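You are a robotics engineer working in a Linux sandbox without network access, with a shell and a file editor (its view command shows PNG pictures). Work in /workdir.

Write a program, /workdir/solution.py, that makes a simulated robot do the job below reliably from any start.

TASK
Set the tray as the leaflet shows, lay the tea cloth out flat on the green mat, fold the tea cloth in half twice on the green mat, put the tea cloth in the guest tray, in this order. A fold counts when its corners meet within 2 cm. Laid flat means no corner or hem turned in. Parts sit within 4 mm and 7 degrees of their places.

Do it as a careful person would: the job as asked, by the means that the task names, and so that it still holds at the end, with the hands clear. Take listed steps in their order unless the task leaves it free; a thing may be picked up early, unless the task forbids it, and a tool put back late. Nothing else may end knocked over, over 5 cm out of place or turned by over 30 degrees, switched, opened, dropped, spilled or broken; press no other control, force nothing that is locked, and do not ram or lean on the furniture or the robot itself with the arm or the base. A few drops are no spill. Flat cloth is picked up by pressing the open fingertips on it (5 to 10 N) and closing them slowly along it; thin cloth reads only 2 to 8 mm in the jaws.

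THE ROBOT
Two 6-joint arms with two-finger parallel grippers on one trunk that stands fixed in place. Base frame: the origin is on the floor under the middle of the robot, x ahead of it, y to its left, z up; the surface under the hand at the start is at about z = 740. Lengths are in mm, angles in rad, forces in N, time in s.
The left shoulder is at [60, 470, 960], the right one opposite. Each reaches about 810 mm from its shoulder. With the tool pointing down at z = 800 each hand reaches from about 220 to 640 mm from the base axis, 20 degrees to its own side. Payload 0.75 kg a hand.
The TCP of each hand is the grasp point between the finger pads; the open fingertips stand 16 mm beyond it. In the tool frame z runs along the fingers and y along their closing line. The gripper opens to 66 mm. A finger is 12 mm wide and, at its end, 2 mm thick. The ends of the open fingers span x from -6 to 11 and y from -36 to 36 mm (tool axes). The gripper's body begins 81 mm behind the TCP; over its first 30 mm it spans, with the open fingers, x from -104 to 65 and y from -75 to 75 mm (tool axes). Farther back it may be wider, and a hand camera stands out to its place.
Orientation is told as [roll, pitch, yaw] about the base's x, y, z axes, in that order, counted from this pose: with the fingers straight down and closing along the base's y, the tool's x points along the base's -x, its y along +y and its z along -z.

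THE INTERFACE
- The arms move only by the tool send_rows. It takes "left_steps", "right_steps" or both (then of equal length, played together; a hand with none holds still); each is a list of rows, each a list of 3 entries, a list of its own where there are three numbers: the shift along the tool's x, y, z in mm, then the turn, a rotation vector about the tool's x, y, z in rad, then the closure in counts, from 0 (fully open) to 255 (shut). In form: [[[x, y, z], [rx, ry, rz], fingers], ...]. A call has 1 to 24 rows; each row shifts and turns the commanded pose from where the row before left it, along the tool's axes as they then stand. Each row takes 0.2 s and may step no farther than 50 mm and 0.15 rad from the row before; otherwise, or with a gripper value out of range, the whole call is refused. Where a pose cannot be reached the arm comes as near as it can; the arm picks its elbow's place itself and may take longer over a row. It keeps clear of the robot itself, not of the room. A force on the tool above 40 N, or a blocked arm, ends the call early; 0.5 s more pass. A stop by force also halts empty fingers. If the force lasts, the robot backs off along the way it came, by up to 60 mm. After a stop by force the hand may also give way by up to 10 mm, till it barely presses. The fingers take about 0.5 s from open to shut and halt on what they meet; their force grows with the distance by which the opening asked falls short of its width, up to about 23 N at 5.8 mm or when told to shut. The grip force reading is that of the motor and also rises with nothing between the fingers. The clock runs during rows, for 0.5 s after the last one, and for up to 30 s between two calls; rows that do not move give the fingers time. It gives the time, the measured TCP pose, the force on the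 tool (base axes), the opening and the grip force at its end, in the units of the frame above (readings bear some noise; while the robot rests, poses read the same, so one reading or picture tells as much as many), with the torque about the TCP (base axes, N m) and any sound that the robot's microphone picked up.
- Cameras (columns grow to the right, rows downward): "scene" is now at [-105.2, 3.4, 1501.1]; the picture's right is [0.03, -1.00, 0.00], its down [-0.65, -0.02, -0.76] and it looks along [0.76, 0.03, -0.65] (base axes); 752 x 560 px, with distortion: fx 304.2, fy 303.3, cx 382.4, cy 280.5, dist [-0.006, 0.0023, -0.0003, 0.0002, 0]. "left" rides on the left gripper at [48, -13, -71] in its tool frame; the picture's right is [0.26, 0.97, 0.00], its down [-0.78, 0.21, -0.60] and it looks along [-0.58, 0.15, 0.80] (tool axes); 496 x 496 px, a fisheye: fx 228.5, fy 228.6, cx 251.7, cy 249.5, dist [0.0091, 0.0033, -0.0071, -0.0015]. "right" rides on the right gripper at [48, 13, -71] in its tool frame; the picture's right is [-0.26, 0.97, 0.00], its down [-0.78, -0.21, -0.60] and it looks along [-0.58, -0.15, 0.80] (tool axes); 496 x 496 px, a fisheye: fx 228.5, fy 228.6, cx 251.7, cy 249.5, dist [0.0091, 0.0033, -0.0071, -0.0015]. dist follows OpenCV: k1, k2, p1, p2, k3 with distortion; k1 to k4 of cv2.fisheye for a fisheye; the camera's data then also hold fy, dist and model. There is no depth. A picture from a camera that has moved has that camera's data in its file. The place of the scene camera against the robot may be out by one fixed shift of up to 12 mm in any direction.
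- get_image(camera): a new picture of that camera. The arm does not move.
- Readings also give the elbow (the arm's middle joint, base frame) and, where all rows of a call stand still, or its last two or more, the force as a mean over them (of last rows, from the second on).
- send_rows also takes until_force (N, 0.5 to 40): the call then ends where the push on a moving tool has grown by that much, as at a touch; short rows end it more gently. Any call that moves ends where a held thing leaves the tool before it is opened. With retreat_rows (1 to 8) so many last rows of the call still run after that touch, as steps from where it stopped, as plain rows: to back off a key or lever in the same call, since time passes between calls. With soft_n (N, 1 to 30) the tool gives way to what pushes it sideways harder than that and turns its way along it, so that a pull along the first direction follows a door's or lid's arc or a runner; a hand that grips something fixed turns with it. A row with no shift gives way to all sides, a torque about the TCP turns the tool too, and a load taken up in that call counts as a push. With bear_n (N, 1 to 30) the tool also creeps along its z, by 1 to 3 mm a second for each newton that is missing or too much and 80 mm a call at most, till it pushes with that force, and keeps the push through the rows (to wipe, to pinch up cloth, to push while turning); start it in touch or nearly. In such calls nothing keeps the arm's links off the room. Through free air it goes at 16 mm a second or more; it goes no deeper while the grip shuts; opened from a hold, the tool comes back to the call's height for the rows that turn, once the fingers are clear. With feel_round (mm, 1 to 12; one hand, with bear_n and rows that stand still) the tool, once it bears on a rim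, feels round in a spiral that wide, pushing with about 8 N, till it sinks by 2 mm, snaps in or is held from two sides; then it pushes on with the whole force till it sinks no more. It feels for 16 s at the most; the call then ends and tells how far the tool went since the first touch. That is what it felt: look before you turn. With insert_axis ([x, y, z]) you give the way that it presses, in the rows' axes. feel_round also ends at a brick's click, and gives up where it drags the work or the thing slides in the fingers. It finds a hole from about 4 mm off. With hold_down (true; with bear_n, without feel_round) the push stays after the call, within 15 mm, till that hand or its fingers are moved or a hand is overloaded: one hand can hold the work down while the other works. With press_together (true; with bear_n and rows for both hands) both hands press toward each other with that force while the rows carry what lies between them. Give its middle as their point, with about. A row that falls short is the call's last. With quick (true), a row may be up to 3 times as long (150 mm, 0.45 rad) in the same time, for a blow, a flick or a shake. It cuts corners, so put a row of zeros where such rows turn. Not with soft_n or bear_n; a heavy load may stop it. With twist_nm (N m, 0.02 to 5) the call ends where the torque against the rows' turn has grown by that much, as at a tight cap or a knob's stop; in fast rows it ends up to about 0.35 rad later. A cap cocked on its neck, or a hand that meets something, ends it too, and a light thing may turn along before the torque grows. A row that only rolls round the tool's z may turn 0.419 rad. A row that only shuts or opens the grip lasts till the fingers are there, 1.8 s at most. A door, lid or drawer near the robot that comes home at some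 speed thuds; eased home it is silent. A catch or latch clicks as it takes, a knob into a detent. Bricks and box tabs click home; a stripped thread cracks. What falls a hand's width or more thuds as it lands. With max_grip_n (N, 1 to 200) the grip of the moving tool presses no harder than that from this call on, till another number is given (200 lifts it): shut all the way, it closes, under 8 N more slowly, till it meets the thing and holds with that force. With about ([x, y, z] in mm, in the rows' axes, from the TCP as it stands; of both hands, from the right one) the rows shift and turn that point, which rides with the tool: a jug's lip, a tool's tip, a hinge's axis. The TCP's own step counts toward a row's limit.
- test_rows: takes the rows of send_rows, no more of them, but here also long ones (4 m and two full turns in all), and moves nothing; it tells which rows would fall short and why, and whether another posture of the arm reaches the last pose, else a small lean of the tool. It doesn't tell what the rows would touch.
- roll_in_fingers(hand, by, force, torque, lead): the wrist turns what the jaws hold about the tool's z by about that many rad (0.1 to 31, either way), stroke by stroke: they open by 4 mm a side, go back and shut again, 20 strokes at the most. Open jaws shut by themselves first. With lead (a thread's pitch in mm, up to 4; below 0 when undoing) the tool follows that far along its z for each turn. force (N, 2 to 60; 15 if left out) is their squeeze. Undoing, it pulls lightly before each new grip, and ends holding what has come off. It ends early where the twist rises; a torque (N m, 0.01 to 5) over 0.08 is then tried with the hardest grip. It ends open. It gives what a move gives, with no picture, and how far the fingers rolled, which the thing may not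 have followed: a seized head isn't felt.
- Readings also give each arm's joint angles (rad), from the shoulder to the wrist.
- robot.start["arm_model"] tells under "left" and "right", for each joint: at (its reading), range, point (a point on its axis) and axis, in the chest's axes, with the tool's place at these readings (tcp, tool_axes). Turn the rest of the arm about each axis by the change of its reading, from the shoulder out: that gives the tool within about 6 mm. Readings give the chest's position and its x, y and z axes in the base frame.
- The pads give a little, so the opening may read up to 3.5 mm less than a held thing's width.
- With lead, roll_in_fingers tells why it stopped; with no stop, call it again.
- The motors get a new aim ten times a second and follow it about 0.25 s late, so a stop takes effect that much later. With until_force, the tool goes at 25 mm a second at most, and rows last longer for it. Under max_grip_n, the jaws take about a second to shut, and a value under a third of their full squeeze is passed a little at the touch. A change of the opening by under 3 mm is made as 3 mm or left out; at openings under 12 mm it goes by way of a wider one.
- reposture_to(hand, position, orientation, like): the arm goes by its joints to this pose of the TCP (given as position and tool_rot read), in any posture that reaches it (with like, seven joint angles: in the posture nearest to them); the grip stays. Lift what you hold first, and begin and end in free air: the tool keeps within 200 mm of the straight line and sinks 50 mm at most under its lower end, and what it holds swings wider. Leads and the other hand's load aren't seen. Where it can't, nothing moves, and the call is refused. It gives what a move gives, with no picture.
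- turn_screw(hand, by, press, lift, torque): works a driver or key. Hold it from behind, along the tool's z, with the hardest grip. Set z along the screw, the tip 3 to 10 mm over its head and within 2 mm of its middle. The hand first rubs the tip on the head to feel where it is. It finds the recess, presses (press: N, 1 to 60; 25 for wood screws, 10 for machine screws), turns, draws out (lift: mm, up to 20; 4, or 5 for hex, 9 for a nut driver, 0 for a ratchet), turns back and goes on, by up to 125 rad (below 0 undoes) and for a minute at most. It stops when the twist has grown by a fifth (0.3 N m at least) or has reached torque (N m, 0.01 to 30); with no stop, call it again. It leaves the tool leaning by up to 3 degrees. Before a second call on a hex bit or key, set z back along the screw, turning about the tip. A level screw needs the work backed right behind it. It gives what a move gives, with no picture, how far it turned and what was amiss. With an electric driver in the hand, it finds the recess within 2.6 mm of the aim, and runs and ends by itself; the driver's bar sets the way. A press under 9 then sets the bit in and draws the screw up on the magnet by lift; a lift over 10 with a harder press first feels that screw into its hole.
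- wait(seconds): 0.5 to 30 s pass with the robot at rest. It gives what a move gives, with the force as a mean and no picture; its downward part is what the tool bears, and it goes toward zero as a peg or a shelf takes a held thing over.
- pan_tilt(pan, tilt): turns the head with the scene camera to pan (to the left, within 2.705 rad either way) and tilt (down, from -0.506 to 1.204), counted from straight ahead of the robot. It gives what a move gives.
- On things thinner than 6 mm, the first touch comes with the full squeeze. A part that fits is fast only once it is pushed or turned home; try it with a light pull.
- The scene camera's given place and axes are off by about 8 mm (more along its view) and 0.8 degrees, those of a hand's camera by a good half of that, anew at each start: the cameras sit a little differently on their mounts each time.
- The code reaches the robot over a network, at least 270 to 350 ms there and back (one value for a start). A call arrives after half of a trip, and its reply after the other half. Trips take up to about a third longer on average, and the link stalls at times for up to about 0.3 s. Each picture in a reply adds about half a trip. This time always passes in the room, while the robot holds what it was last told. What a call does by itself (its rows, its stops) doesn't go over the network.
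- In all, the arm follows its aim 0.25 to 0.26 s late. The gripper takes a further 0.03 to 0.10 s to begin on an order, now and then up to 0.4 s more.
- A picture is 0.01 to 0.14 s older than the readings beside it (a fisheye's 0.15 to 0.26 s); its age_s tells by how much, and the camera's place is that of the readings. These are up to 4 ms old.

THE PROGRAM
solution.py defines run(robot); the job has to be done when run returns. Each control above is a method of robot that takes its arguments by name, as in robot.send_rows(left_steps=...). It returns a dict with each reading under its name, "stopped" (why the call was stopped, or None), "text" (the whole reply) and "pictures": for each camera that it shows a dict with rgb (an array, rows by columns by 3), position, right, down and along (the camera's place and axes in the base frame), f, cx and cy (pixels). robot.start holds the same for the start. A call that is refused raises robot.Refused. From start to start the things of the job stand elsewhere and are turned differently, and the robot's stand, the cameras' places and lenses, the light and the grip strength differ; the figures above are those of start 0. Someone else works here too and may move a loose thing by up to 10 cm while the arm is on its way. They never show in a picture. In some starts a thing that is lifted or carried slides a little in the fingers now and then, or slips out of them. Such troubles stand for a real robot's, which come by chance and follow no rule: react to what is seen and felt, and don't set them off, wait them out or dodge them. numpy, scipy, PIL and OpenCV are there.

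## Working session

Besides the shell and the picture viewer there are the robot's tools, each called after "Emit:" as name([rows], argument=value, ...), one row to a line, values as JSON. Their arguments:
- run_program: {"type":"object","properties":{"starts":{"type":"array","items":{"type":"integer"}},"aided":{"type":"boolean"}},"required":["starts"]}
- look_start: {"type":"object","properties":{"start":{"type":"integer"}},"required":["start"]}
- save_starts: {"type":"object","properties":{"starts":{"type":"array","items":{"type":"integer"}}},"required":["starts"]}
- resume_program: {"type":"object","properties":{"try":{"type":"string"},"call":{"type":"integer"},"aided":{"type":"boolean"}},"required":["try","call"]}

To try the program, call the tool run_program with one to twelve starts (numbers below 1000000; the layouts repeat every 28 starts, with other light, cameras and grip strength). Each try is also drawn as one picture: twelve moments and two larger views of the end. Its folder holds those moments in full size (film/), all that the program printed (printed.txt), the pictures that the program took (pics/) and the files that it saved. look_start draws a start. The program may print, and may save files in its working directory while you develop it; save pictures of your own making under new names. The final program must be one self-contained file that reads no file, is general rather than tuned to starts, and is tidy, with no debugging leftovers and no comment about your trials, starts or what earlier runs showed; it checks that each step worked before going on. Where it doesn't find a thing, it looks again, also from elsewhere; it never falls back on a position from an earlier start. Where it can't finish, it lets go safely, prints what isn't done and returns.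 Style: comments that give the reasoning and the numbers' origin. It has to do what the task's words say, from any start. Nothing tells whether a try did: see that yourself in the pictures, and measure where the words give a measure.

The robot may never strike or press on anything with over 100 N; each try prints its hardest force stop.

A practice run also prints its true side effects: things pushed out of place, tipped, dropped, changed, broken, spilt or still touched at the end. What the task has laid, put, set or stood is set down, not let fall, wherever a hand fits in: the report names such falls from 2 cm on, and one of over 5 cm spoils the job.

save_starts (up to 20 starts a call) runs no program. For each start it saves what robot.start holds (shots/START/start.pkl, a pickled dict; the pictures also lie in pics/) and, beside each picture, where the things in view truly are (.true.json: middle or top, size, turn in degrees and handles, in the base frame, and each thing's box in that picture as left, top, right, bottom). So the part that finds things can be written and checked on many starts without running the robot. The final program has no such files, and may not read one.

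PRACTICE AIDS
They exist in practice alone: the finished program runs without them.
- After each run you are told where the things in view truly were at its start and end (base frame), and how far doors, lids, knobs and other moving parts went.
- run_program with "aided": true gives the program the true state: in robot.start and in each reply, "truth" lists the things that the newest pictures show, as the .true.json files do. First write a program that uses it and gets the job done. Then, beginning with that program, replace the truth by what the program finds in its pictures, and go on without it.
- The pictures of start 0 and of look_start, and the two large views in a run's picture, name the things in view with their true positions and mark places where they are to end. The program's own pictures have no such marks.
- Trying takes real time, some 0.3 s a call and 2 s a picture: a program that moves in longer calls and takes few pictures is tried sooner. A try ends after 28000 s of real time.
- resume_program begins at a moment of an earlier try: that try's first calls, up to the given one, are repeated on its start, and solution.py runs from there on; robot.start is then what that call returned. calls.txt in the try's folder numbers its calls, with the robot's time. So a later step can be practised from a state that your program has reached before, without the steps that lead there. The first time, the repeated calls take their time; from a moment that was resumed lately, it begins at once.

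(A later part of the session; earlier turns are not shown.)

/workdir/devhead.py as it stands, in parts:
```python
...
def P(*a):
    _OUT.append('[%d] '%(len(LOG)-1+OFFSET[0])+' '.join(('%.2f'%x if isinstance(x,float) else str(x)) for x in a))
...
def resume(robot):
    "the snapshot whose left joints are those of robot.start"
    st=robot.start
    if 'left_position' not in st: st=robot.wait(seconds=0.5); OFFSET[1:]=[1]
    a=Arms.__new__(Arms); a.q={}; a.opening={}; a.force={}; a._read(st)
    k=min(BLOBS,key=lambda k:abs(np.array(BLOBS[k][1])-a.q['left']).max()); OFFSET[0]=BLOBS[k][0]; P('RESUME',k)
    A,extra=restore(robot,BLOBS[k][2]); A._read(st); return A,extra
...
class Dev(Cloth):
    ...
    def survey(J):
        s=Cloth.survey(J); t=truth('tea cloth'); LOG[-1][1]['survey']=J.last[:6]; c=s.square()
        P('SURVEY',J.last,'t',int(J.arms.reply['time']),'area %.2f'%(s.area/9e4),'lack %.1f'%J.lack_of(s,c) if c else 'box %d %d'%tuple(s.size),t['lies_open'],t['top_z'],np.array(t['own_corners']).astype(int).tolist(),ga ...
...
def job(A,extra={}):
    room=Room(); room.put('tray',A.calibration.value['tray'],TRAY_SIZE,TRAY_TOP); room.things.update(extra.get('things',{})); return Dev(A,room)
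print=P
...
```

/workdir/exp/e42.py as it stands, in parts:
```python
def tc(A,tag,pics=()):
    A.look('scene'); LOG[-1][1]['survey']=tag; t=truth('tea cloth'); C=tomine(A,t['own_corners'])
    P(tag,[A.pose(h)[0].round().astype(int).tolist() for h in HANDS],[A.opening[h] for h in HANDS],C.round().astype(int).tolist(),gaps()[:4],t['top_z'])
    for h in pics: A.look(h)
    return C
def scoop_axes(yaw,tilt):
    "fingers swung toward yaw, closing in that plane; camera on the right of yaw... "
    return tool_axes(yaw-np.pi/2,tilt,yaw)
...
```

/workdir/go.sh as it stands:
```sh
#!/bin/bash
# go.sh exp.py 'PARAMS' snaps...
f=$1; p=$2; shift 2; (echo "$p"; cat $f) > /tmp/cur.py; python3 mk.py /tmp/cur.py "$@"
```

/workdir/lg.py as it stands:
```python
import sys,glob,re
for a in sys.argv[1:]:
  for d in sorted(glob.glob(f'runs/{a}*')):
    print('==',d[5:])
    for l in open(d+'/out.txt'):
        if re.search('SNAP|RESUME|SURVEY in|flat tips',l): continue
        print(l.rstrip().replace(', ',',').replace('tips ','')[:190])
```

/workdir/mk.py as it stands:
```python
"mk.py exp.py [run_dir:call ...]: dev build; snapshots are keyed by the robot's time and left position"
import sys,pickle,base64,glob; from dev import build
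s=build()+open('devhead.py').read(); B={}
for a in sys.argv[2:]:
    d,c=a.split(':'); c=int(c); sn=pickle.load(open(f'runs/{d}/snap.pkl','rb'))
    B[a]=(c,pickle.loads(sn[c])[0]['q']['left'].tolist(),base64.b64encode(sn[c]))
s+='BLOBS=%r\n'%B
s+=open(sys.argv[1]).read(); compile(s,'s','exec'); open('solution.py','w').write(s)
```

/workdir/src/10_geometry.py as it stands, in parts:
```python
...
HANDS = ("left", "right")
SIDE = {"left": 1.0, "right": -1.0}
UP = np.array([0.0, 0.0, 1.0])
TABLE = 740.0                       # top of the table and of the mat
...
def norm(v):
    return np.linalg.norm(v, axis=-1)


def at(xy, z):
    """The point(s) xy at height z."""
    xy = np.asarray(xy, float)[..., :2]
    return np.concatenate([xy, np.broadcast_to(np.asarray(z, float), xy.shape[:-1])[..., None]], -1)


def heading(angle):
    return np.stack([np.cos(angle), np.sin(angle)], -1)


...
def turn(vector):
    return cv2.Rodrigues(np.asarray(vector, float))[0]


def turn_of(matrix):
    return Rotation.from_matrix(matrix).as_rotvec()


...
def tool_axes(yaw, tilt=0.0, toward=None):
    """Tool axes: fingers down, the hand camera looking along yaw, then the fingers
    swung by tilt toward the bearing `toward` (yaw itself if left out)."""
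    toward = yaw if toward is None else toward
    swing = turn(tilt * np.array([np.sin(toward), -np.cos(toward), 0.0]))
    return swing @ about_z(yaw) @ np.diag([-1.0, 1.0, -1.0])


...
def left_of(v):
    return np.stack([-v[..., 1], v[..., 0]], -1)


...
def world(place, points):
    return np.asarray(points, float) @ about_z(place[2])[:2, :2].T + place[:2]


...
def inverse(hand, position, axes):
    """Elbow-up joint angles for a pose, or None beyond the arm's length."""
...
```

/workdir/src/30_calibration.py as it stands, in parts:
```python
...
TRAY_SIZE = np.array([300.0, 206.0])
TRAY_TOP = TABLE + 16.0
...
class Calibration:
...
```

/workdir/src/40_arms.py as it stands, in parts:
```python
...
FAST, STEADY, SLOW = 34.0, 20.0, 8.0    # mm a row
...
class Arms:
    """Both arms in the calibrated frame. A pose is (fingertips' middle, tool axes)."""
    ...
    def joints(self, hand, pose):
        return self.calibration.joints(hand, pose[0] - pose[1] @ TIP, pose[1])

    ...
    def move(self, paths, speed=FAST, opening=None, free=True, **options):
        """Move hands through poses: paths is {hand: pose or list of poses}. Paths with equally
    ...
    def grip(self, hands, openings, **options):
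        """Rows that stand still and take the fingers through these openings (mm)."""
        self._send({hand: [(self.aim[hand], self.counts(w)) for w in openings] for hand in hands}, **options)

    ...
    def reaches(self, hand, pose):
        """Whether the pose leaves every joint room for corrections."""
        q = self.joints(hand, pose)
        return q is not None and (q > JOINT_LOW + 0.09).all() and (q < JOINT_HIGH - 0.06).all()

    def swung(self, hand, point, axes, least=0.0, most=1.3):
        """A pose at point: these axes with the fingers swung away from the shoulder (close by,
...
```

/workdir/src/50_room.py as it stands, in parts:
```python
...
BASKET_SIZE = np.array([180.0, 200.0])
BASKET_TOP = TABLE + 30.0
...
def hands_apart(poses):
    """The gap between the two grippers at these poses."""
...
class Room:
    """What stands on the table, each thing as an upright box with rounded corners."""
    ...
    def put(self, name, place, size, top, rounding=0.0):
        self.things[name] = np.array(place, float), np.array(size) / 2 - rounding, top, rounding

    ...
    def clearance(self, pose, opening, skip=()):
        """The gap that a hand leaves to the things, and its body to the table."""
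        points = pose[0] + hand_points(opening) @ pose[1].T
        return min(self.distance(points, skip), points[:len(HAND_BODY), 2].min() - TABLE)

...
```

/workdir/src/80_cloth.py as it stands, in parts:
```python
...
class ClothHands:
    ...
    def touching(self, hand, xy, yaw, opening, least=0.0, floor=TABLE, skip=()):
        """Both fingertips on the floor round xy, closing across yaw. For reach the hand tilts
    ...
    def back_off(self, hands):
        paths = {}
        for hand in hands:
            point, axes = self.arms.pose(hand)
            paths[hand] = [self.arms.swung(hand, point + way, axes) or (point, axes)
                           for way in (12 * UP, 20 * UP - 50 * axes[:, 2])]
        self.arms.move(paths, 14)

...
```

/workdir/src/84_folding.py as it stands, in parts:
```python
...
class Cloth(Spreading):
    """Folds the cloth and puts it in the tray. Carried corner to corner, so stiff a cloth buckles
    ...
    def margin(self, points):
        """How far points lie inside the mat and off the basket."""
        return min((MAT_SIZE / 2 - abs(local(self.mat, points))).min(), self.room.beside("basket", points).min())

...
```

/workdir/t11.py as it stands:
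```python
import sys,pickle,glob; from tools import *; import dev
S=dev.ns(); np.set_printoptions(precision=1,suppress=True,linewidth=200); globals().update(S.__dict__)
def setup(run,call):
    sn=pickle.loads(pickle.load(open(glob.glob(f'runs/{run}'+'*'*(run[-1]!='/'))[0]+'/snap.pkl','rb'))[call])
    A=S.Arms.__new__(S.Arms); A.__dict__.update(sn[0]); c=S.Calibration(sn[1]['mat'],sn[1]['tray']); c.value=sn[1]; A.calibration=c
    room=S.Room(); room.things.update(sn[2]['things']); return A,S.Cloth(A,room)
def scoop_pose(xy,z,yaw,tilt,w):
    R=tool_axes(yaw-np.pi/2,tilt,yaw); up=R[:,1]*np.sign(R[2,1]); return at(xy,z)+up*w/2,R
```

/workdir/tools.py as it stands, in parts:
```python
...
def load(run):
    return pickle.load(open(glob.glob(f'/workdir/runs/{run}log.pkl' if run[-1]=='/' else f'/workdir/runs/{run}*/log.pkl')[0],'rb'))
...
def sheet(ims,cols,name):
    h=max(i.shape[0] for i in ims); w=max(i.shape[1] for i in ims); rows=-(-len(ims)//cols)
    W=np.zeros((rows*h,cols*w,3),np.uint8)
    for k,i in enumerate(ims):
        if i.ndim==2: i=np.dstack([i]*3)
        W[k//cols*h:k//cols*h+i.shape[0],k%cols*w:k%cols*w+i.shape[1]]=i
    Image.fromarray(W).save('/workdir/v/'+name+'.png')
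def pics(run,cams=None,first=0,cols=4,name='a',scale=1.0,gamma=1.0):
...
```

```bash
cd /workdir; python3 lg.py 067; python3 -c "
from tools import *
print(pics('067',first=3,cols=5,scale=.62,gamma=.7))"
```

```text
== 067_start22
[142] start [[291,641,985],[292,-640,987]] [31.9,32.6] [[443,-126,742],[446,-119,747],[444,172,742],[439,172,741]] [8,5,298,291] 756.00
[142] P1 [303.2 -78.4] 22.92
[146] onflange [[305,-83,746],[290,-640,986]] [39.8,32.6] [[443,-126,742],[446,-119,747],[444,172,742],[439,172,741]] [8,5,298,291] 756.00
[149] gripped [[305,-85,745],[289,-640,986]] [1.8,32.6] [[437,-130,742],[436,-123,746],[444,170,742],[439,170,741]] [7,5,300,293] 757.00
[152] ready [[305,-85,745],[383,-150,768]] [1.8,44.4] [[437,-130,742],[436,-123,746],[444,170,742],[439,170,741]] [7,5,300,293] 757.00
[155] lift40 [[311,-81,778],[383,-149,767]] [1.8,44.4] [[435,-130,742],[434,-124,747],[444,170,742],[439,170,741]] [6,5,300,294] 788.00
[158] lift75 [[323,-83,819],[383,-149,767]] [1.8,44.4] [[418,-142,741],[417,-137,744],[434,158,742],[429,158,741]] [5,5,300,295] 829.00
[161] under [[324,-83,821],[382,-99,757]] [1.8,44.4] [[411,-138,747],[415,-131,749],[433,157,742],[428,157,741]] [8,5,295,289] 831.00
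[166] shut [[325,-83,823],[380,-97,756]] [1.8,2.4] [[409,-121,761],[418,-112,770],[431,156,742],[426,156,741]] [13,5,278,268] 832.00
[168] real 100.35
[3, 7, 8, 10, 11, 13, 14, 16, 17, 19, 20, 22, 23, 24, 27, 28, 29]
```

View /workdir/v/a.png

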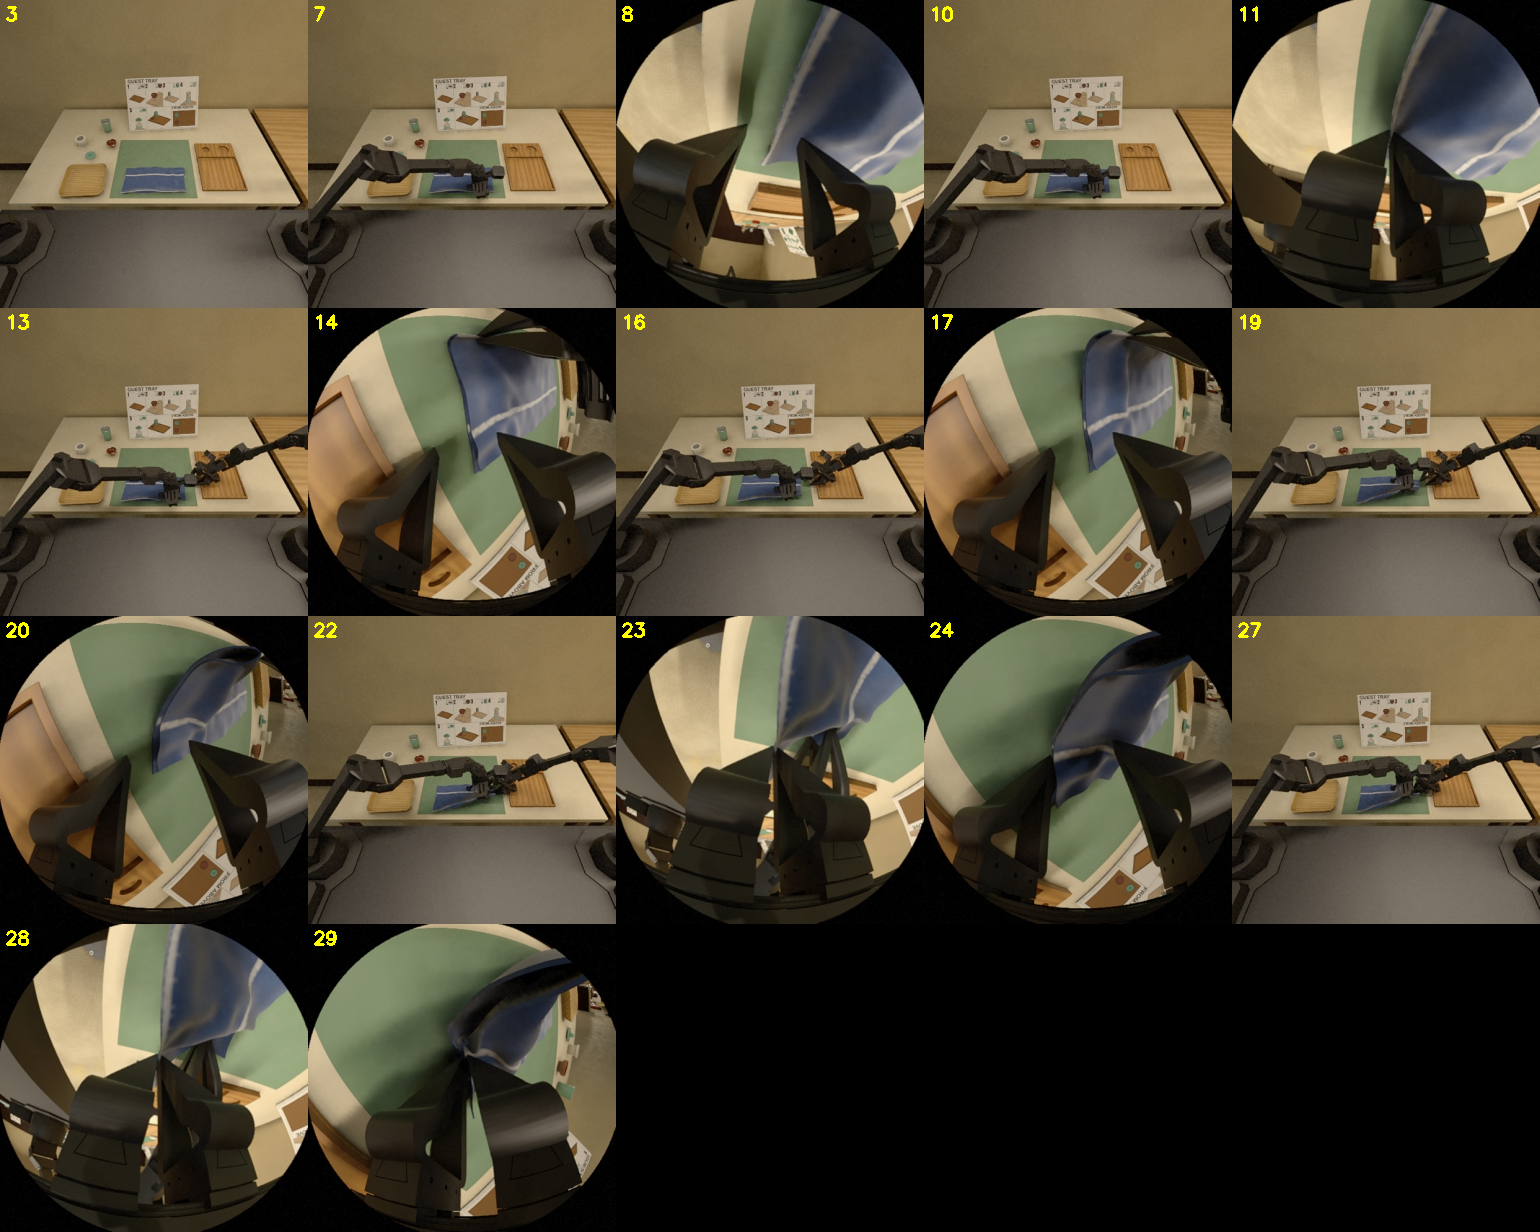

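```bash
cd /workdir; grep SNAP runs/067_start22/out.txt; python3 - <<'E'
from tools import *
L=load('067'); ims=[]
for i in (17,20,24,29):
    im=L[i][2]['pictures']['right']['rgb'][0:330,110:440]; ims.append(cv2.resize((255*(im/255.)**.55).astype(np.uint8),None,fx=1.2,fy=1.2,interpolation=cv2.INTER_CUBIC))
sheet(ims,4,'a')
E
```

```text
[141] SNAP
[159] SNAP
[163] SNAP
[168] SNAP
```

View /workdir/v/a.png

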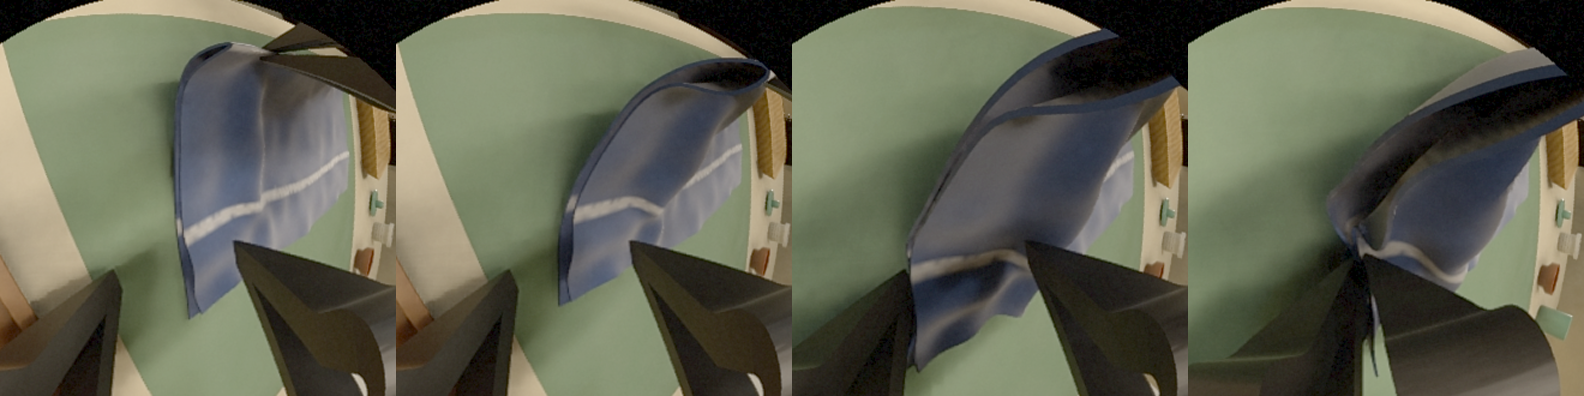

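```bash
cd /workdir; head -11 exp/e42.py > exp/common2.py; cat exp/common2.py | tail -3; cat > exp/e43.py <<'E'
@harness
def run(robot):
    A,x=resume(robot); J=job(A,x); held,foot=x['held'],x['foot']; C=tc(A,'start')
    H='right'; p,R=A.pose(H)
    def pose(xy,z,tilt): return A.swung(H,at(xy,TABLE+z),scoop_axes(np.pi/2,tilt))
    X=p[0]+5
    A.move({H:pose((X,p[1]-5),45,.6)},SLOW)
    A.grip(['left'],[30.]); J.back_off(['left']); A.move({'left':(np.array([450.,150,900]),tool_axes(-2.,.3))},opening=66); tc(A,'alone',HANDS)
    A.move({H:[pose((X,-125),100,.3),pose((X,-145),TOP,0.)]},10); C=tc(A,'top',HANDS)
    for k,angles in enumerate(((20,40),(55,70),(80,90))):
        f=C[foot].mean(0); end=np.array([f[0]-GX,f[1]-GY]); cy=f[1]-150
        A.move({H:[pose((X+(end[0]-X)*min(1,a/60),cy+(end[1]-cy)*np.sin(np.radians(a))),8+(TOP-8)*np.cos(np.radians(a)),-.6*a/90) for a in angles]},8); C=tc(A,'arc%d'%k,HANDS)
    P('tilt',np.degrees(np.arcsin(A.pose(H)[1][1,2])))
    A.grip([H],[24.]); J.back_off([H]); tc(A,'free',HANDS); J.survey()
E
sed -i '$d' exp/common2.py; cat exp/common2.py exp/e43.py > /tmp/e.py; ./go.sh /tmp/e.py 'TOP=135;GX=48;GY=22' 067_start22:168
```

```text
def scoop_pose(xy,z,yaw,tilt,w):
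    R=scoop_axes(yaw,tilt); up=R[:,1]*np.sign(R[2,1]); return at(xy,z)+up*w/2,R
@harness
```

Emit:
resume_program(try="067_start22", call=168, aided=true)

```text
start 22: the program ran to its end; ended at 429 s after 32 calls; force stops 0; side effects: none; picture: runs/068_start22/film.png
truly, at the start (base frame, mm): drip bowl middle [605.0, 271.0, 755.0], turned -81.0 degrees; tea mug middle [740.0, 322.0, 777.0], turned 99.0 degrees; tea infuser middle [618.0, 445.0, 764.0], turned -53.0 degrees; mug lid middle [527.0, 377.0, 754.0], turned 92.0 degrees; tea cloth middle [361.0, 362.0, 760.0], its own corners [[282.0, 439.0, 750.0], [296.0, 270.0, 749.0], [430.0, 276.0, 745.0], [437.0, 454.0, 745.0]], 32% lying open; green mat top [465.0, 30.0, 740.0], turned -90.0 degrees; tray top [413.0, -300.0, 746.0], turned -90.0 degrees; bamboo basket middle [363.0, 362.0, 755.0], turned -88.0 degrees
truly, at the end (base frame, mm): drip bowl middle [605.0, 271.0, 755.0], turned -81.0 degrees; tea mug middle [740.0, 322.0, 777.0], turned 99.0 degrees; tea infuser middle [618.0, 445.0, 764.0], turned -53.0 degrees; mug lid middle [527.0, 377.0, 754.0], turned 92.0 degrees; tea cloth middle [380.0, 2.0, 747.0], its own corners [[434.0, 78.0, 762.0], [444.0, 89.0, 742.0], [448.0, 69.0, 742.0], [443.0, 69.0, 741.0]], 26% lying open; green mat top [465.0, 30.0, 740.0], turned -90.0 degrees; tray top [413.0, -300.0, 746.0], turned -90.0 degrees; bamboo basket middle [363.0, 360.0, 755.0], turned -88.0 degrees; red tin middle [410.0, -970.0, 750.0], turned -90.0 degrees
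```

```bash
cd /workdir; python3 lg.py 068; python3 -c "
from tools import *
print(pics('068',first=3,cols=6,scale=.52,gamma=.7))"
```

```text
== 068_start22
[169] start [[325,-83,824],[381,-96,756]] [1.8,2.4] [[409,-121,761],[418,-112,770],[431,156,742],[426,156,741]] [13,5,278,268] 832.00
[174] alone [[453,150,903],[385,-99,786]] [65.8,2.4] [[414,-122,794],[421,-107,805],[430,153,742],[425,153,741]] [17,5,275,260] 805.00
[178] top [[454,151,903],[385,-144,877]] [65.8,2.4] [[417,-158,895],[420,-143,899],[447,69,742],[442,69,741]] [15,5,228,214] 899.00
[182] arc0 [[454,151,902],[393,3,847]] [65.8,2.4] [[421,-11,872],[427,9,870],[447,69,742],[442,69,741]] [21,5,83,63] 872.00
[186] arc1 [[454,151,902],[397,39,791]] [65.8,2.4] [[421,24,819],[428,43,819],[447,69,742],[442,69,741]] [20,5,50,32] 819.00
[190] arc2 [[454,151,902],[397,49,752]] [65.8,2.4] [[418,31,781],[420,44,788],[448,68,742],[443,68,741]] [13,5,45,37] 788.00
[192] tilt 0.98
[195] free [[454,151,901],[377,47,813]] [65.8,24.4] [[434,78,762],[444,89,742],[448,69,742],[443,69,741]] [15,5,13,20] 775.00
[200] real 128.92
[6, 7, 8, 10, 11, 12, 14, 15, 16, 18, 19, 20, 22, 23, 24, 27, 28, 29, 32]
```

View /workdir/v/a.png

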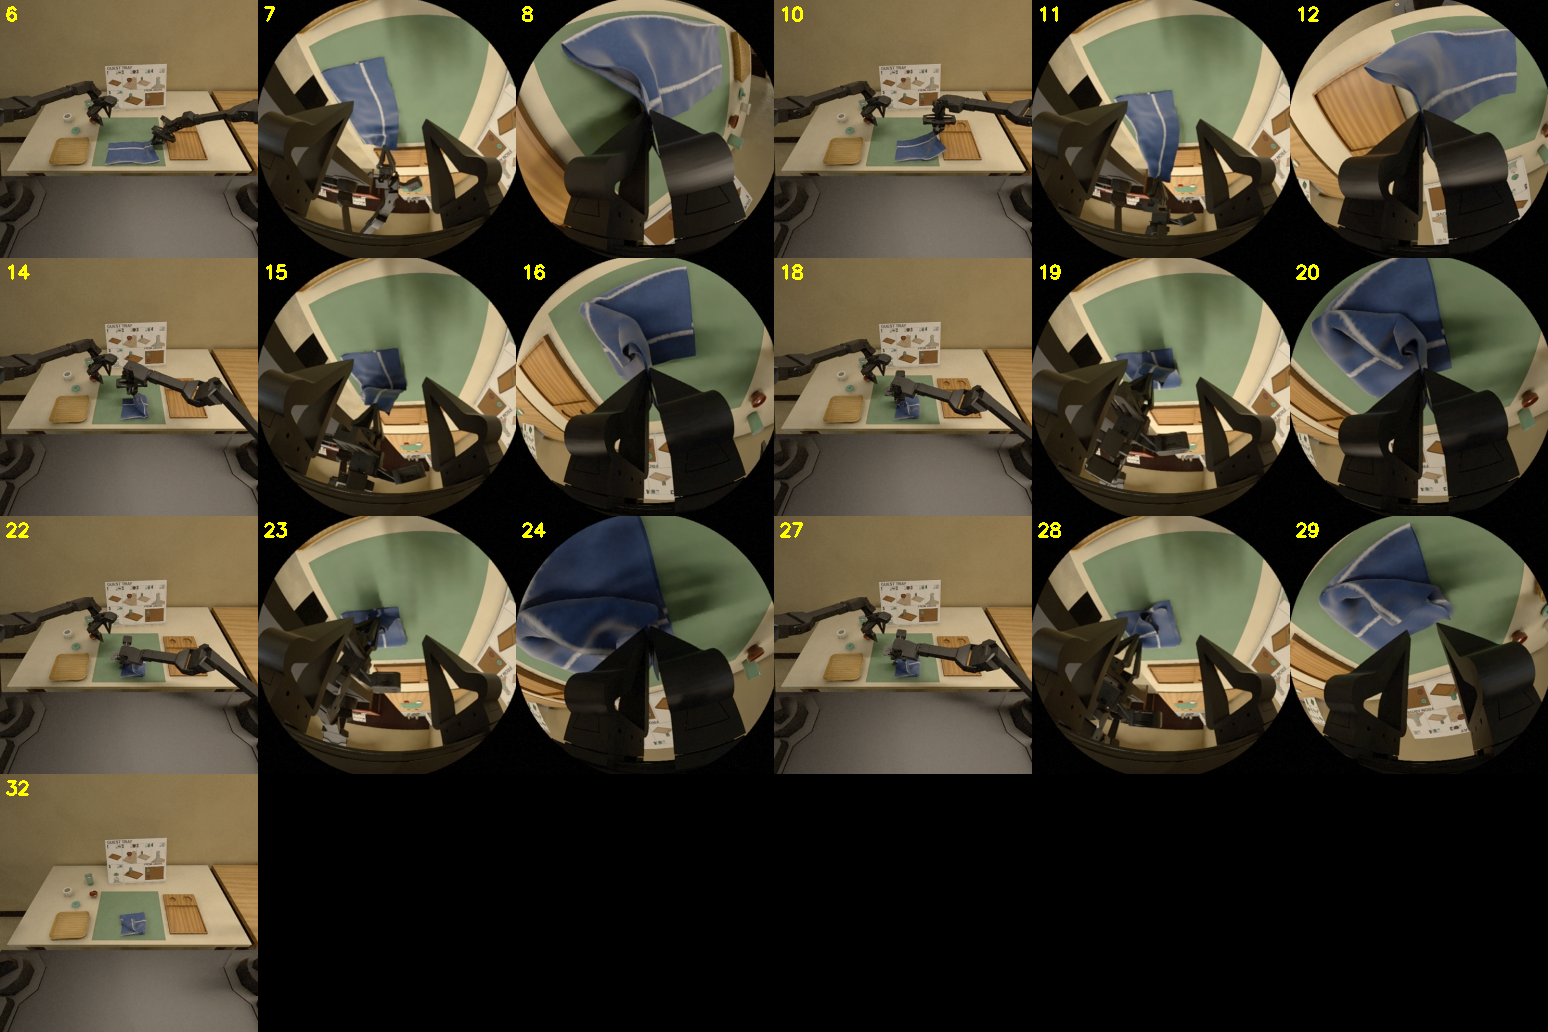

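```bash
cd /workdir
python3 - <<'E'
exec(open('t11.py').read())
A,J=setup('057_start22',139)
def flip(xc,y0,yend,span,ds,t0,lean,tend,verbose=True):
    u=np.array([0,1.,0]); v=np.array([1.,0,0]); R0=tool_axes(-np.pi/2,t0); res=[]
    for th in np.radians([0,20,45,70,90,110,135,160,180]):
        l=np.interp(th,[0,.8,1.57,2.4,np.pi],lean); a=np.sin(l)*v-np.cos(l)*UP
        RL=turn(-th*a)@turn(-l*u)@R0
        if th<=np.pi/2: y=y0; z=45+90*th/(np.pi/2)
        else: y=y0+(yend-y0)*np.sin(th-np.pi/2); z=10+125*np.cos(th-np.pi/2)
        d=-u*np.cos(th)+UP*np.sin(th)
        pr=np.array([xc+span,y,TABLE+z]); pl=pr-span*v-ds*d
        Rr=A.swung('right',pr,tool_axes(0,np.interp(th,[0,1.57,np.pi],[.6,0,tend]),np.pi/2)); L=A.swung('left',pl,RL)
        if not L or not Rr: print(round(np.degrees(th)),'none',L is None, inverse('left',pl,RL)); continue
        print(round(np.degrees(th)),A.joints('left',L),'sw %.2f'%norm(turn_of(L[1]@RL.T)),'R sw %.2f'%Rr[1][1,2],'apart %d room %d'%(hands_apart([L,Rr]),J.room.clearance(L,0.)))
for xc in (305,330):
  for span in (85,107):
    print('xc',xc,'span',span); flip(xc,-130,10,span,20,.4,[.4,.7,.9,.75,.6],-.3)
E
```

```text
xc 305 span 85
0 [-1.2  0.8  1.2  0.4  0.6  0.1] sw 0.00 R sw 0.56 apart 21 room 18
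20 [-1.3  0.8  1.3  0.9  0.6 -0.7] sw 0.00 R sw 0.45 apart 40 room -3
45 [-1.4  0.9  1.2  1.2  0.9 -1.3] sw 0.00 R sw 0.30 apart 57 room -14
70 [-1.5  1.1  0.9  1.3  1.2 -1.6] sw 0.00 R sw 0.13 apart 71 room -9
90 none True [-1.5  1.4  0.3  1.3  1.4 -1.7]
110 none True [-1.5  1.2  0.7  1.2  1.5 -2.1]
135 [-1.5  1.1  0.9  1.   1.5 -2.6] sw 0.03 R sw -0.15 apart 50 room -17
160 [-1.4  0.9  1.3  1.   1.2  2.8] sw 0.39 R sw -0.11 apart 22 room -15
180 [-1.3  1.   1.1  0.7  1.2  2.8] sw 0.24 R sw -0.08 apart 0 room -11
xc 305 span 107
0 [-1.2  0.8  1.2  0.4  0.6  0.1] sw 0.00 R sw 0.56 apart 39 room 18
20 [-1.3  0.8  1.3  0.9  0.6 -0.7] sw 0.00 R sw 0.45 apart 51 room -3
45 [-1.4  0.9  1.2  1.2  0.9 -1.3] sw 0.00 R sw 0.30 apart 69 room -14
70 [-1.5  1.1  0.9  1.3  1.2 -1.6] sw 0.00 R sw 0.13 apart 85 room -9
90 none True [-1.5  1.4  0.3  1.3  1.4 -1.7]
110 none True [-1.5  1.2  0.7  1.2  1.5 -2.1]
135 [-1.5  1.1  0.9  1.   1.5 -2.6] sw 0.03 R sw -0.13 apart 62 room -17
160 [-1.4  0.9  1.3  1.   1.2  2.8] sw 0.39 R sw -0.07 apart 38 room -15
180 [-1.3  1.   1.1  0.7  1.2  2.8] sw 0.24 R sw -0.04 apart 12 room -11
xc 330 span 85
0 [-1.2  0.9  1.2  0.3  0.6  0.2] sw 0.00 R sw 0.56 apart 21 room 36
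20 [-1.3  0.9  1.2  0.9  0.6 -0.6] sw 0.00 R sw 0.45 apart 40 room 20
45 [-1.4  1.   1.2  1.2  0.9 -1.3] sw 0.00 R sw 0.30 apart 57 room 8
70 [-1.4  1.1  0.9  1.3  1.2 -1.7] sw 0.03 R sw 0.13 apart 73 room 1
90 none True None
110 none True [-1.4  1.2  0.6  1.2  1.5 -2.1]
135 [-1.4  1.1  0.8  1.   1.5 -2.6] sw 0.06 R sw -0.13 apart 46 room 6
160 [-1.4  0.9  1.2  1.   1.2  2.8] sw 0.42 R sw -0.07 apart 20 room 1
180 [-1.3  1.   1.1  0.7  1.2  2.8] sw 0.27 R sw -0.04 apart -3 room 12
xc 330 span 107
0 [-1.2  0.9  1.2  0.3  0.6  0.2] sw 0.00 R sw 0.56 apart 39 room 36
20 [-1.3  0.9  1.2  0.9  0.6 -0.6] sw 0.00 R sw 0.45 apart 51 room 20
45 [-1.4  1.   1.2  1.2  0.9 -1.3] sw 0.00 R sw 0.30 apart 69 room 8
70 [-1.4  1.1  0.9  1.3  1.2 -1.7] sw 0.03 R sw 0.13 apart 86 room 1
90 none True None
110 none True [-1.4  1.2  0.6  1.2  1.5 -2.1]
135 [-1.4  1.1  0.8  1.   1.5 -2.6] sw 0.06 R sw -0.08 apart 57 room 6
160 [-1.4  0.9  1.2  1.   1.2  2.8] sw 0.42 R sw -0.02 apart 36 room 1
180 [-1.3  1.   1.1  0.7  1.2  2.8] sw 0.27 R sw 0.00 apart 7 room 12
```

```bash
cd /workdir; cat lsall.py; python3 lsall.py
```

```text
import json,pickle
for s in range(28):
    d=pickle.load(open(f'shots/{s}/start.pkl','rb'))
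    T={}
    for c in ['scene','left','right']:
        for t in json.load(open(f'shots/{s}/pics/000_{c}.true.json'))['things']: T.setdefault(t['name'],t)
    def f(n,y=False):
        t=T.get(n)
        if not t: return '-'
        c=t.get('centre',t.get('top'))
        return '%d,%d'%(c[0],c[1])+(' %d'%t['yaw'] if y else '')
    print(s,'mat',f('green mat'),'tray',f('tray'),'bask',f('bamboo basket',1),'| bowl',f('drip bowl'),'mug',f('tea mug'),'inf',f('tea infuser'),'lid',f('mug lid'),'leaf',f('guest tray leaflet',1),'cam',d['pictures']['scene']['position'].round(), d['pictures']['scene']['f'],[n for n in T if n not in('green mat','tray','bamboo basket','drip bowl','tea mug','tea infuser','mug lid','guest tray leaflet','guest tray','tea cloth')])
0 mat 465,30 tray 413,-300 bask 418,321 -102 | bowl 538,494 mug 589,247 inf 747,346 lid 633,352 leaf - cam [-105.    3. 1501.] 304.2 []
1 mat 465,-70 tray 413,-400 bask 386,236 -86 | bowl 536,140 mug 731,277 inf 547,336 lid 690,407 leaf - cam [-134.  -12. 1467.] 321.8 []
2 mat 415,80 tray 363,-250 bask 368,294 -87 | bowl 573,312 mug 638,443 inf 712,342 lid 548,469 leaf - cam [-121.    7. 1479.] 321.6 []
3 mat 465,-70 tray 413,-400 bask 369,230 -85 | bowl 553,397 mug 676,148 inf 548,145 lid 628,264 leaf - cam [-108.   -2. 1496.] 302.3 []
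4 mat 465,-70 tray 413,-400 bask 385,255 -96 | bowl 659,155 mug 549,310 inf 487,432 lid 682,267 leaf 794,-163 -89 cam [-112.  -16. 1492.] 313.9 []
5 mat 465,-70 tray 413,-400 bask 374,207 -87 | bowl 585,190 mug 694,234 inf 677,322 lid 451,430 leaf - cam [-112.   -6. 1491.] 366.6 []
6 mat 465,30 tray 413,-300 bask 383,272 -105 | bowl 599,381 mug 684,438 inf 620,255 lid 545,245 leaf - cam [-120.    8. 1480.] 395.6 []
7 mat 515,-70 tray 463,-400 bask - | bowl 593,142 mug 664,329 inf 692,202 lid 588,232 leaf - cam [-131.    2. 1468.] 292.1 []
8 mat 465,-70 tray 413,-400 bask 382,160 -75 | bowl 688,400 mug 639,197 inf 722,298 lid 509,395 leaf - cam [-111.   -5. 1491.] 393.4 []
9 mat 465,30 tray 413,-300 bask 378,328 -86 | bowl 526,368 mug 691,249 inf 639,360 lid 521,493 leaf - cam [-127.    6. 1472.] 306.7 []
10 mat 465,30 tray 413,-300 bask 401,279 -120 | bowl 519,467 mug 593,157 inf 598,364 lid 761,400 leaf - cam [-114.    2. 1487.] 382.1 []
11 mat 465,-70 tray 413,-400 bask 394,220 -99 | bowl 723,344 mug 667,259 inf 546,242 lid 548,343 leaf 690,-36 -94 cam [-122.  -22. 1480.] 331.0 []
12 mat 465,-70 tray 413,-400 bask 373,202 -86 | bowl 565,144 mug 646,233 inf 653,365 lid 536,233 leaf - cam [-127.   -6. 1472.] 379.2 []
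13 mat 465,-70 tray 413,-400 bask 379,234 -86 | bowl 574,242 mug 583,157 inf 699,277 lid 551,337 leaf - cam [-128.    2. 1471.] 364.6 []
14 mat 465,-70 tray 413,-400 bask 394,307 -87 | bowl 545,394 mug 604,204 inf 726,281 lid 609,306 leaf - cam [-110.   -7. 1494.] 378.0 []
15 mat 415,-120 tray 363,-450 bask 348,253 -90 | bowl 635,261 mug 575,130 inf 479,59 lid 546,344 leaf - cam [-125.  -14. 1475.] 351.3 []
16 mat 465,30 tray 413,-300 bask 390,286 -88 | bowl 581,385 mug 623,260 inf 754,381 lid 689,485 leaf - cam [-111.   17. 1493.] 338.9 []
17 mat 465,-20 tray 413,-350 bask 387,272 -102 | bowl 535,477 mug 664,272 inf 578,272 lid 695,392 leaf - cam [-115.  -13. 1487.] 316.8 []
18 mat 465,30 tray 413,-300 bask 399,380 -72 | bowl 587,402 mug 741,437 inf 753,345 lid 627,505 leaf - cam [-118.   10. 1482.] 391.3 []
19 mat 465,-70 tray 413,-400 bask 368,185 -88 | bowl 602,161 mug 501,351 inf 739,307 lid 628,263 leaf - cam [-110.  -10. 1493.] 330.8 []
20 mat 465,-70 tray 413,-400 bask 394,311 -93 | bowl 555,184 mug 654,319 inf 678,207 lid 576,417 leaf - cam [-121.  -12. 1479.] 300.5 []
21 mat 465,-70 tray 413,-400 bask 380,235 -94 | bowl 590,265 mug 434,447 inf 701,355 lid 588,360 leaf - cam [-113.   -7. 1489.] 296.6 []
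22 mat 465,30 tray 413,-300 bask 363,362 -88 | bowl 605,271 mug 740,322 inf 618,445 lid 527,377 leaf - cam [-131.   15. 1470.] 290.5 []
23 mat 415,-170 tray 363,-500 bask 356,79 -87 | bowl 554,92 mug 648,218 inf 456,314 lid 652,97 leaf 696,-227 -89 cam [-126.   -7. 1474.] 326.0 []
24 mat 465,-70 tray 413,-400 bask 383,172 -97 | bowl 728,397 mug 568,178 inf 677,295 lid 553,284 leaf - cam [-118.   -7. 1482.] 354.3 []
25 mat 415,-120 tray 363,-450 bask 348,158 -90 | bowl 509,240 mug 536,127 inf 650,199 lid 432,384 leaf 768,-175 -98 cam [-133.   -8. 1467.] 332.4 []
26 mat 465,-70 tray 413,-400 bask 367,235 -90 | bowl 605,430 mug 540,234 inf 593,332 lid 712,299 leaf - cam [-106.    5. 1499.] 334.3 []
27 mat 465,-70 tray 413,-400 bask 422,222 -107 | bowl 600,258 mug 645,146 inf 709,364 lid 606,349 leaf - cam [-116.  -25. 1489.] 295.6 []
```

```bash
cd /workdir; cat > t12.py <<'E'
import sys,json,time; import dev
S=dev.ns(); globals().update(S.__dict__); np.set_printoptions(precision=2,suppress=True,linewidth=200)
def layout(s):
    T={}
    for c in ['scene','left','right']:
        for t in json.load(open(f'shots/{s}/pics/000_{c}.true.json'))['things']: T.setdefault(t['name'],t)
    mat=np.r_[T['green mat']['top'][:2],0.]; tray=mat+[-5,-330,0]
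    A=Arms.__new__(Arms); A.calibration=Calibration(mat,tray); room=Room(); room.put('tray',tray,TRAY_SIZE,TRAY_TOP)
    b=T.get('bamboo basket',{'centre':[437,230,0],'yaw':-90}); room.put('basket',np.r_[b['centre'][:2],np.radians(b['yaw']+90)],BASKET_SIZE,BASKET_TOP,25.)
    room.put('mug',np.r_[tray[:2]+[103,-50],0],(60,60),860.,30.); room.put('bowl',np.r_[tray[:2]+[103,50],0],(60,60),780.,30.)
    return A,Cloth(A,room),T
E
cat > t13.py <<'E'
exec(open('t12.py').read())
def check(A,J,c,al,K,pull=0):
    Sh=HANDS[K=='left']; u=heading(al); v=-SIDE[K]*left_of(u); O=c-150*u+75*v; U,V=at(u,0.),at(v,0.)
    pt=lambda a,b,z: at(O+a*u-b*v,TABLE+z)
    k0=J.touching(K,pt(40,141,0)[:2],al+np.pi,40.)
    if not k0: return 'k'
    t0=np.arccos(-k0[1][2,2])
    if t0>.45: return 'k'
    def S_axes(t): return tool_axes(al+SIDE[Sh]*np.pi/2,t,al)
    R=S_axes(.73); up=R[:,1]*np.sign(R[2,1]); ss=[(pt(a,b,z)+up*22,R) for a,b,z in ((-30,85,10),(5,85,2),(5,55,2))]
    def KR(th,l): return turn(th*(np.sin(l)*V-np.cos(l)*UP)*-SIDE[K])@turn(-l*np.cross(UP,V))@k0[1]
    k1=A.swung(K,pt(40,121,75),KR(0,.4))
    if not k1 or not all(A.reaches(Sh,p) for p in ss): return 's'
    if min(J.room.clearance(p,45.) for p in ss)<3: return 'r'
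    if min(hands_apart([p,k1]) for p in ss)<6: return 'h'
    worst=0
    for th in np.radians([30,60,90,120,150,180]):
        l=np.interp(th,[0,1,np.pi],[.4,.65,.65])
        if th<=np.pi/2: a=-pull+15*(1-th/1.57); z=45+90*th/(np.pi/2)
        else: a=-pull+195*np.sin(th-np.pi/2); z=10+125*np.cos(th-np.pi/2)
        d=-U*np.cos(th)+UP*np.sin(th); ps=pt(a,28,z); pk=pt(a,130,z)-22*d
        want=np.interp(th,[0,1.57,np.pi],[.6,0,-.2]); s=A.swung(Sh,ps,S_axes(want)); R=KR(th,l); k=A.swung(K,pk,R)
        if not s or not k: return 'f'
        worst=max(worst,norm(turn_of(k[1]@R.T)))
        if worst>.3: return 'w'
        if hands_apart([s,k])<3: return 'H'
        if min(J.room.clearance(p,0.) for p in (s,k))<3: return 'R'
    return str(int(np.clip(round(10*(s[1][:,2]@U)+2),0,9)))
if __name__=='__main__':
  for s in (22,1,8,2,7,15,23):
    A,J,T=layout(s); print('layout',s,J.mat)
    for K in HANDS:
      for deg in (0,20,40,60,90):
        al=np.radians(deg)*SIDE[K]; row=[]
        for x in range(-80,41,20):
            o=''
            for y in range(100,-101,-20):
                c=J.mat[:2]+[x,y]; rim=world(np.r_[c,al],np.concatenate([np.linspace([-150,s_*75],[150,s_*75],5) for s_ in (-1,1)]))
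                o+='.' if J.margin(rim)<5 else check(A,J,c,al,K)
            row.append(o)
        print(K[0],'%2d'%deg,' '.join(row))
E
time python3 t13.py
```

```text
real	0m0.641s
user	0m0.712s
sys	0m0.073s
```

```bash
cd /workdir; sed -i "s/globals().update(S.__dict__)/globals().update({k:v for k,v in S.__dict__.items() if k[:2]!='__'})/" t12.py; time python3 t13.py 2>&1
```

```text
layout 22 [465.  30.   0.]
l  0 ........... ........... ........... ssssssrrrrr ssssssrrrrr ssssssshhhh ...........
l 20 ........... ........... ........... ........... ..sssrrrr.. ........... ...........
l 40 ........... ........... ........... ...ssshh... ...sssss... ...sssss... ...........
l 60 ........... ........... ....ssh.... ....sss.... ....sss.... ....sss.... ....ssk....
l 90 ...hhhwr... ...hhhfr... ...hhHfk... ...hhwkk... ...hHfkk... ...HHkkk... ...Hkkkk...
r  0 ........... ........... ........... krrrrrrrrss kkrrrrrrsss kkkhhhhssss ...........
r 20 ........... ........... ........... ........... ..kkrrrrr.. ........... ...........
r 40 ........... ........... ........... ...kkhhh... ...kk5ss... ...kkkss... ...........
r 60 ........... ........... ....krh.... ....kkH.... ....kkH.... ....kkk.... ....kkk....
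r 90 ...kkkfw... ...kkkff... ...kkkkf... ...kkkkk... ...kkkkk... ...kkkkk... ...kkkkk...
layout 1 [465. -70.   0.]
l  0 ........... ........... ........... krrrrrrrkkk krrrrrrkkkk kshhhhkkkkk ...........
l 20 ........... ........... ........... ........... ..rrrkkkk.. ........... ...........
l 40 ........... ........... ........... ...hkkkk... ...5kkkk... ...kkkkk... ...........
l 60 ........... ........... ....kkk.... ....kkk.... ....kkk.... ....kkk.... ....kkk....
l 90 ...kkkkk... ...kkkkk... ...kkkkk... ...kkkkk... ...kkkkk... ...kkkkk... ...kkkkk...
r  0 ........... ........... ........... rrrrsssssss rrrssssssss hhsssssssss ...........
r 20 ........... ........... ........... ........... ..rrsssss.. ........... ...........
r 40 ........... ........... ........... ...sssss... ...sssss... ...sssss... ...........
r 60 ........... ........... ....sss.... ....sss.... ....sss.... ....sss.... ....sss....
r 90 ...rrrrh... ...rrrrh... ...rrrrh... ...rrrrh... ...rrrrh... ...krrrh... ...kkrrh...
layout 8 [465. -70.   0.]
l  0 ........... ........... ........... ...kkrrrkkk ...kkrrkkkk ....khkkkkk ...........
l 20 ........... ........... ........... ........... ..krrkkkk.. ........... ...........
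l 40 ........... ........... ........... ....kkkk... ...Rkkkk... ...kkkkk... ...........
l 60 ........... ........... ........... ........... ........... ....kkk.... ....kkk....
l 90 ......kk... .......k... .......k... .......k... .......k... .......k... ......kk...
r  0 ........... ........... ........... ...rsssssss ...ssssssss ....sssssss ...........
r 20 ........... ........... ........... ........... ......sss.. ........... ...........
r 40 ........... ........... ........... .......s... .......s... .......s... ...........
r 60 ........... ........... ........... ........... ........... ........... ....sss....
r 90 ......rr... .......r... .......r... .......r... .......r... .......r... ......rr...
layout 2 [415.  80.   0.]
l  0 ........... ........... ........... ....kssrrrr ....kssrrrr ....ksssrrr ...........
l 20 ........... ........... ........... ........... ....ssrrr.. ........... ...........
l 40 ........... ........... ........... .......r... .....rrr... .....ssh... ...........
l 60 ........... ........... ........... ........... ........... ........... ...........
l 90 .......r... .......r... ........... ........... ........... ........... ...........
r  0 ........... ........... ........... ....rrrrrrr ....rrrrrrr ....rrrrrrr ...........
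r 20 ........... ........... ........... ........... ......rrr.. ........... ...........
r 40 ........... ........... ........... ........... ........... ........... ...........
r 60 ........... ........... ........... ........... ........... ........... ...........
r 90 .......r... .......k... ........... ........... ........... ........... ...........
layout 7 [515. -70.   0.]
l  0 ........... ........... ........... ksshhhkkkkk ksshhkkkkkk kssshkkkkkk ...........
l 20 ........... ........... ........... ........... ..hhkkkkk.. ........... ...........
l 40 ........... ........... ........... ...kkkkk... ...kkkkk... ...kkkkk... ...........
l 60 ........... ........... ....kkk.... ....kkk.... ....kkk.... ....kkk.... ....kkk....
l 90 ...kkkkk... ...kkkkk... ...kkkkk... ...kkkkk... ...kkkkk... ...kkkkk... ...kkkkk...
r  0 ........... ........... ........... hhsssssssss hssssssssss sssssssssss ...........
r 20 ........... ........... ........... ........... ..hssssss.. ........... ...........
r 40 ........... ........... ........... ...sssss... ...sssss... ...sssss... ...........
r 60 ........... ........... ....sss.... ....sss.... ....sss.... ....sss.... ....kss....
r 90 ...rrrrr... ...rrrrr... ...krrrr... ...kkrrr... ...kkrrr... ...kkkss... ...kkkks...
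layout 15 [ 415. -120.    0.]
l  0 ........... ........... ........... rrrrrrkkkkk rrrrrrkkkkk rrrrrkkkkkk ...........
l 20 ........... ........... ........... ........... ..rrkkkkk.. ........... ...........
l 40 ........... ........... ........... ...kkkkk... ...kkkkk... ...kkkkk... ...........
l 60 ........... ........... ....kkk.... ....kkk.... ....kkk.... ....kkk.... ....kkk....
l 90 ...kkkkk... ...kkkkk... ...kkkkk... ...kkkkk... ...kkkkk... ...kkkkk... ...kkkkk...
r  0 ........... ........... ........... rrrssssssss rrsssssssss rrsssssssss ...........
r 20 ........... ........... ........... ........... ..rssssss.. ........... ...........
r 40 ........... ........... ........... ...rrsss... ...rrsss... ...sssss... ...........
r 60 ........... ........... ....sss.... ....sss.... ....sss.... ....sss.... ....sss....
r 90 ...rhhhh... ...rhhhh... ...rhhhh... ...rhhhh... ...rhhhh... ...rhhhh... ...rhhhh...
layout 23 [ 415. -170.    0.]
l  0 ........... ........... ........... ..krkkkkkkk ..kkkkkkkkk ..kkkkkkkkk ...........
l 20 ........... ........... ........... ........... ..kkkkkkk.. ........... ...........
l 40 ........... ........... ........... ...kkkkk... ...kkkkk... ...kkkkk... ...........
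l 60 ........... ........... ........... ........... ......k.... ......k.... ....kkk....
l 90 ......kk... ......kk... ......kk... ......kk... ......kk... ......kk... ......kk...
r  0 ........... ........... ........... ..sssssssss ..sssssssss ..sssssssss ...........
r 20 ........... ........... ........... ........... .....ssss.. ........... ...........
r 40 ........... ........... ........... ......ss... ......ss... ......ss... ...........
r 60 ........... ........... ........... ........... ........... ......s.... ......s....
r 90 ......rr... ......rr... ......rr... ......rr... ......rr... ......rs... ......ss...
real	0m2.555s
user	0m2.631s
sys	0m0.080s
```

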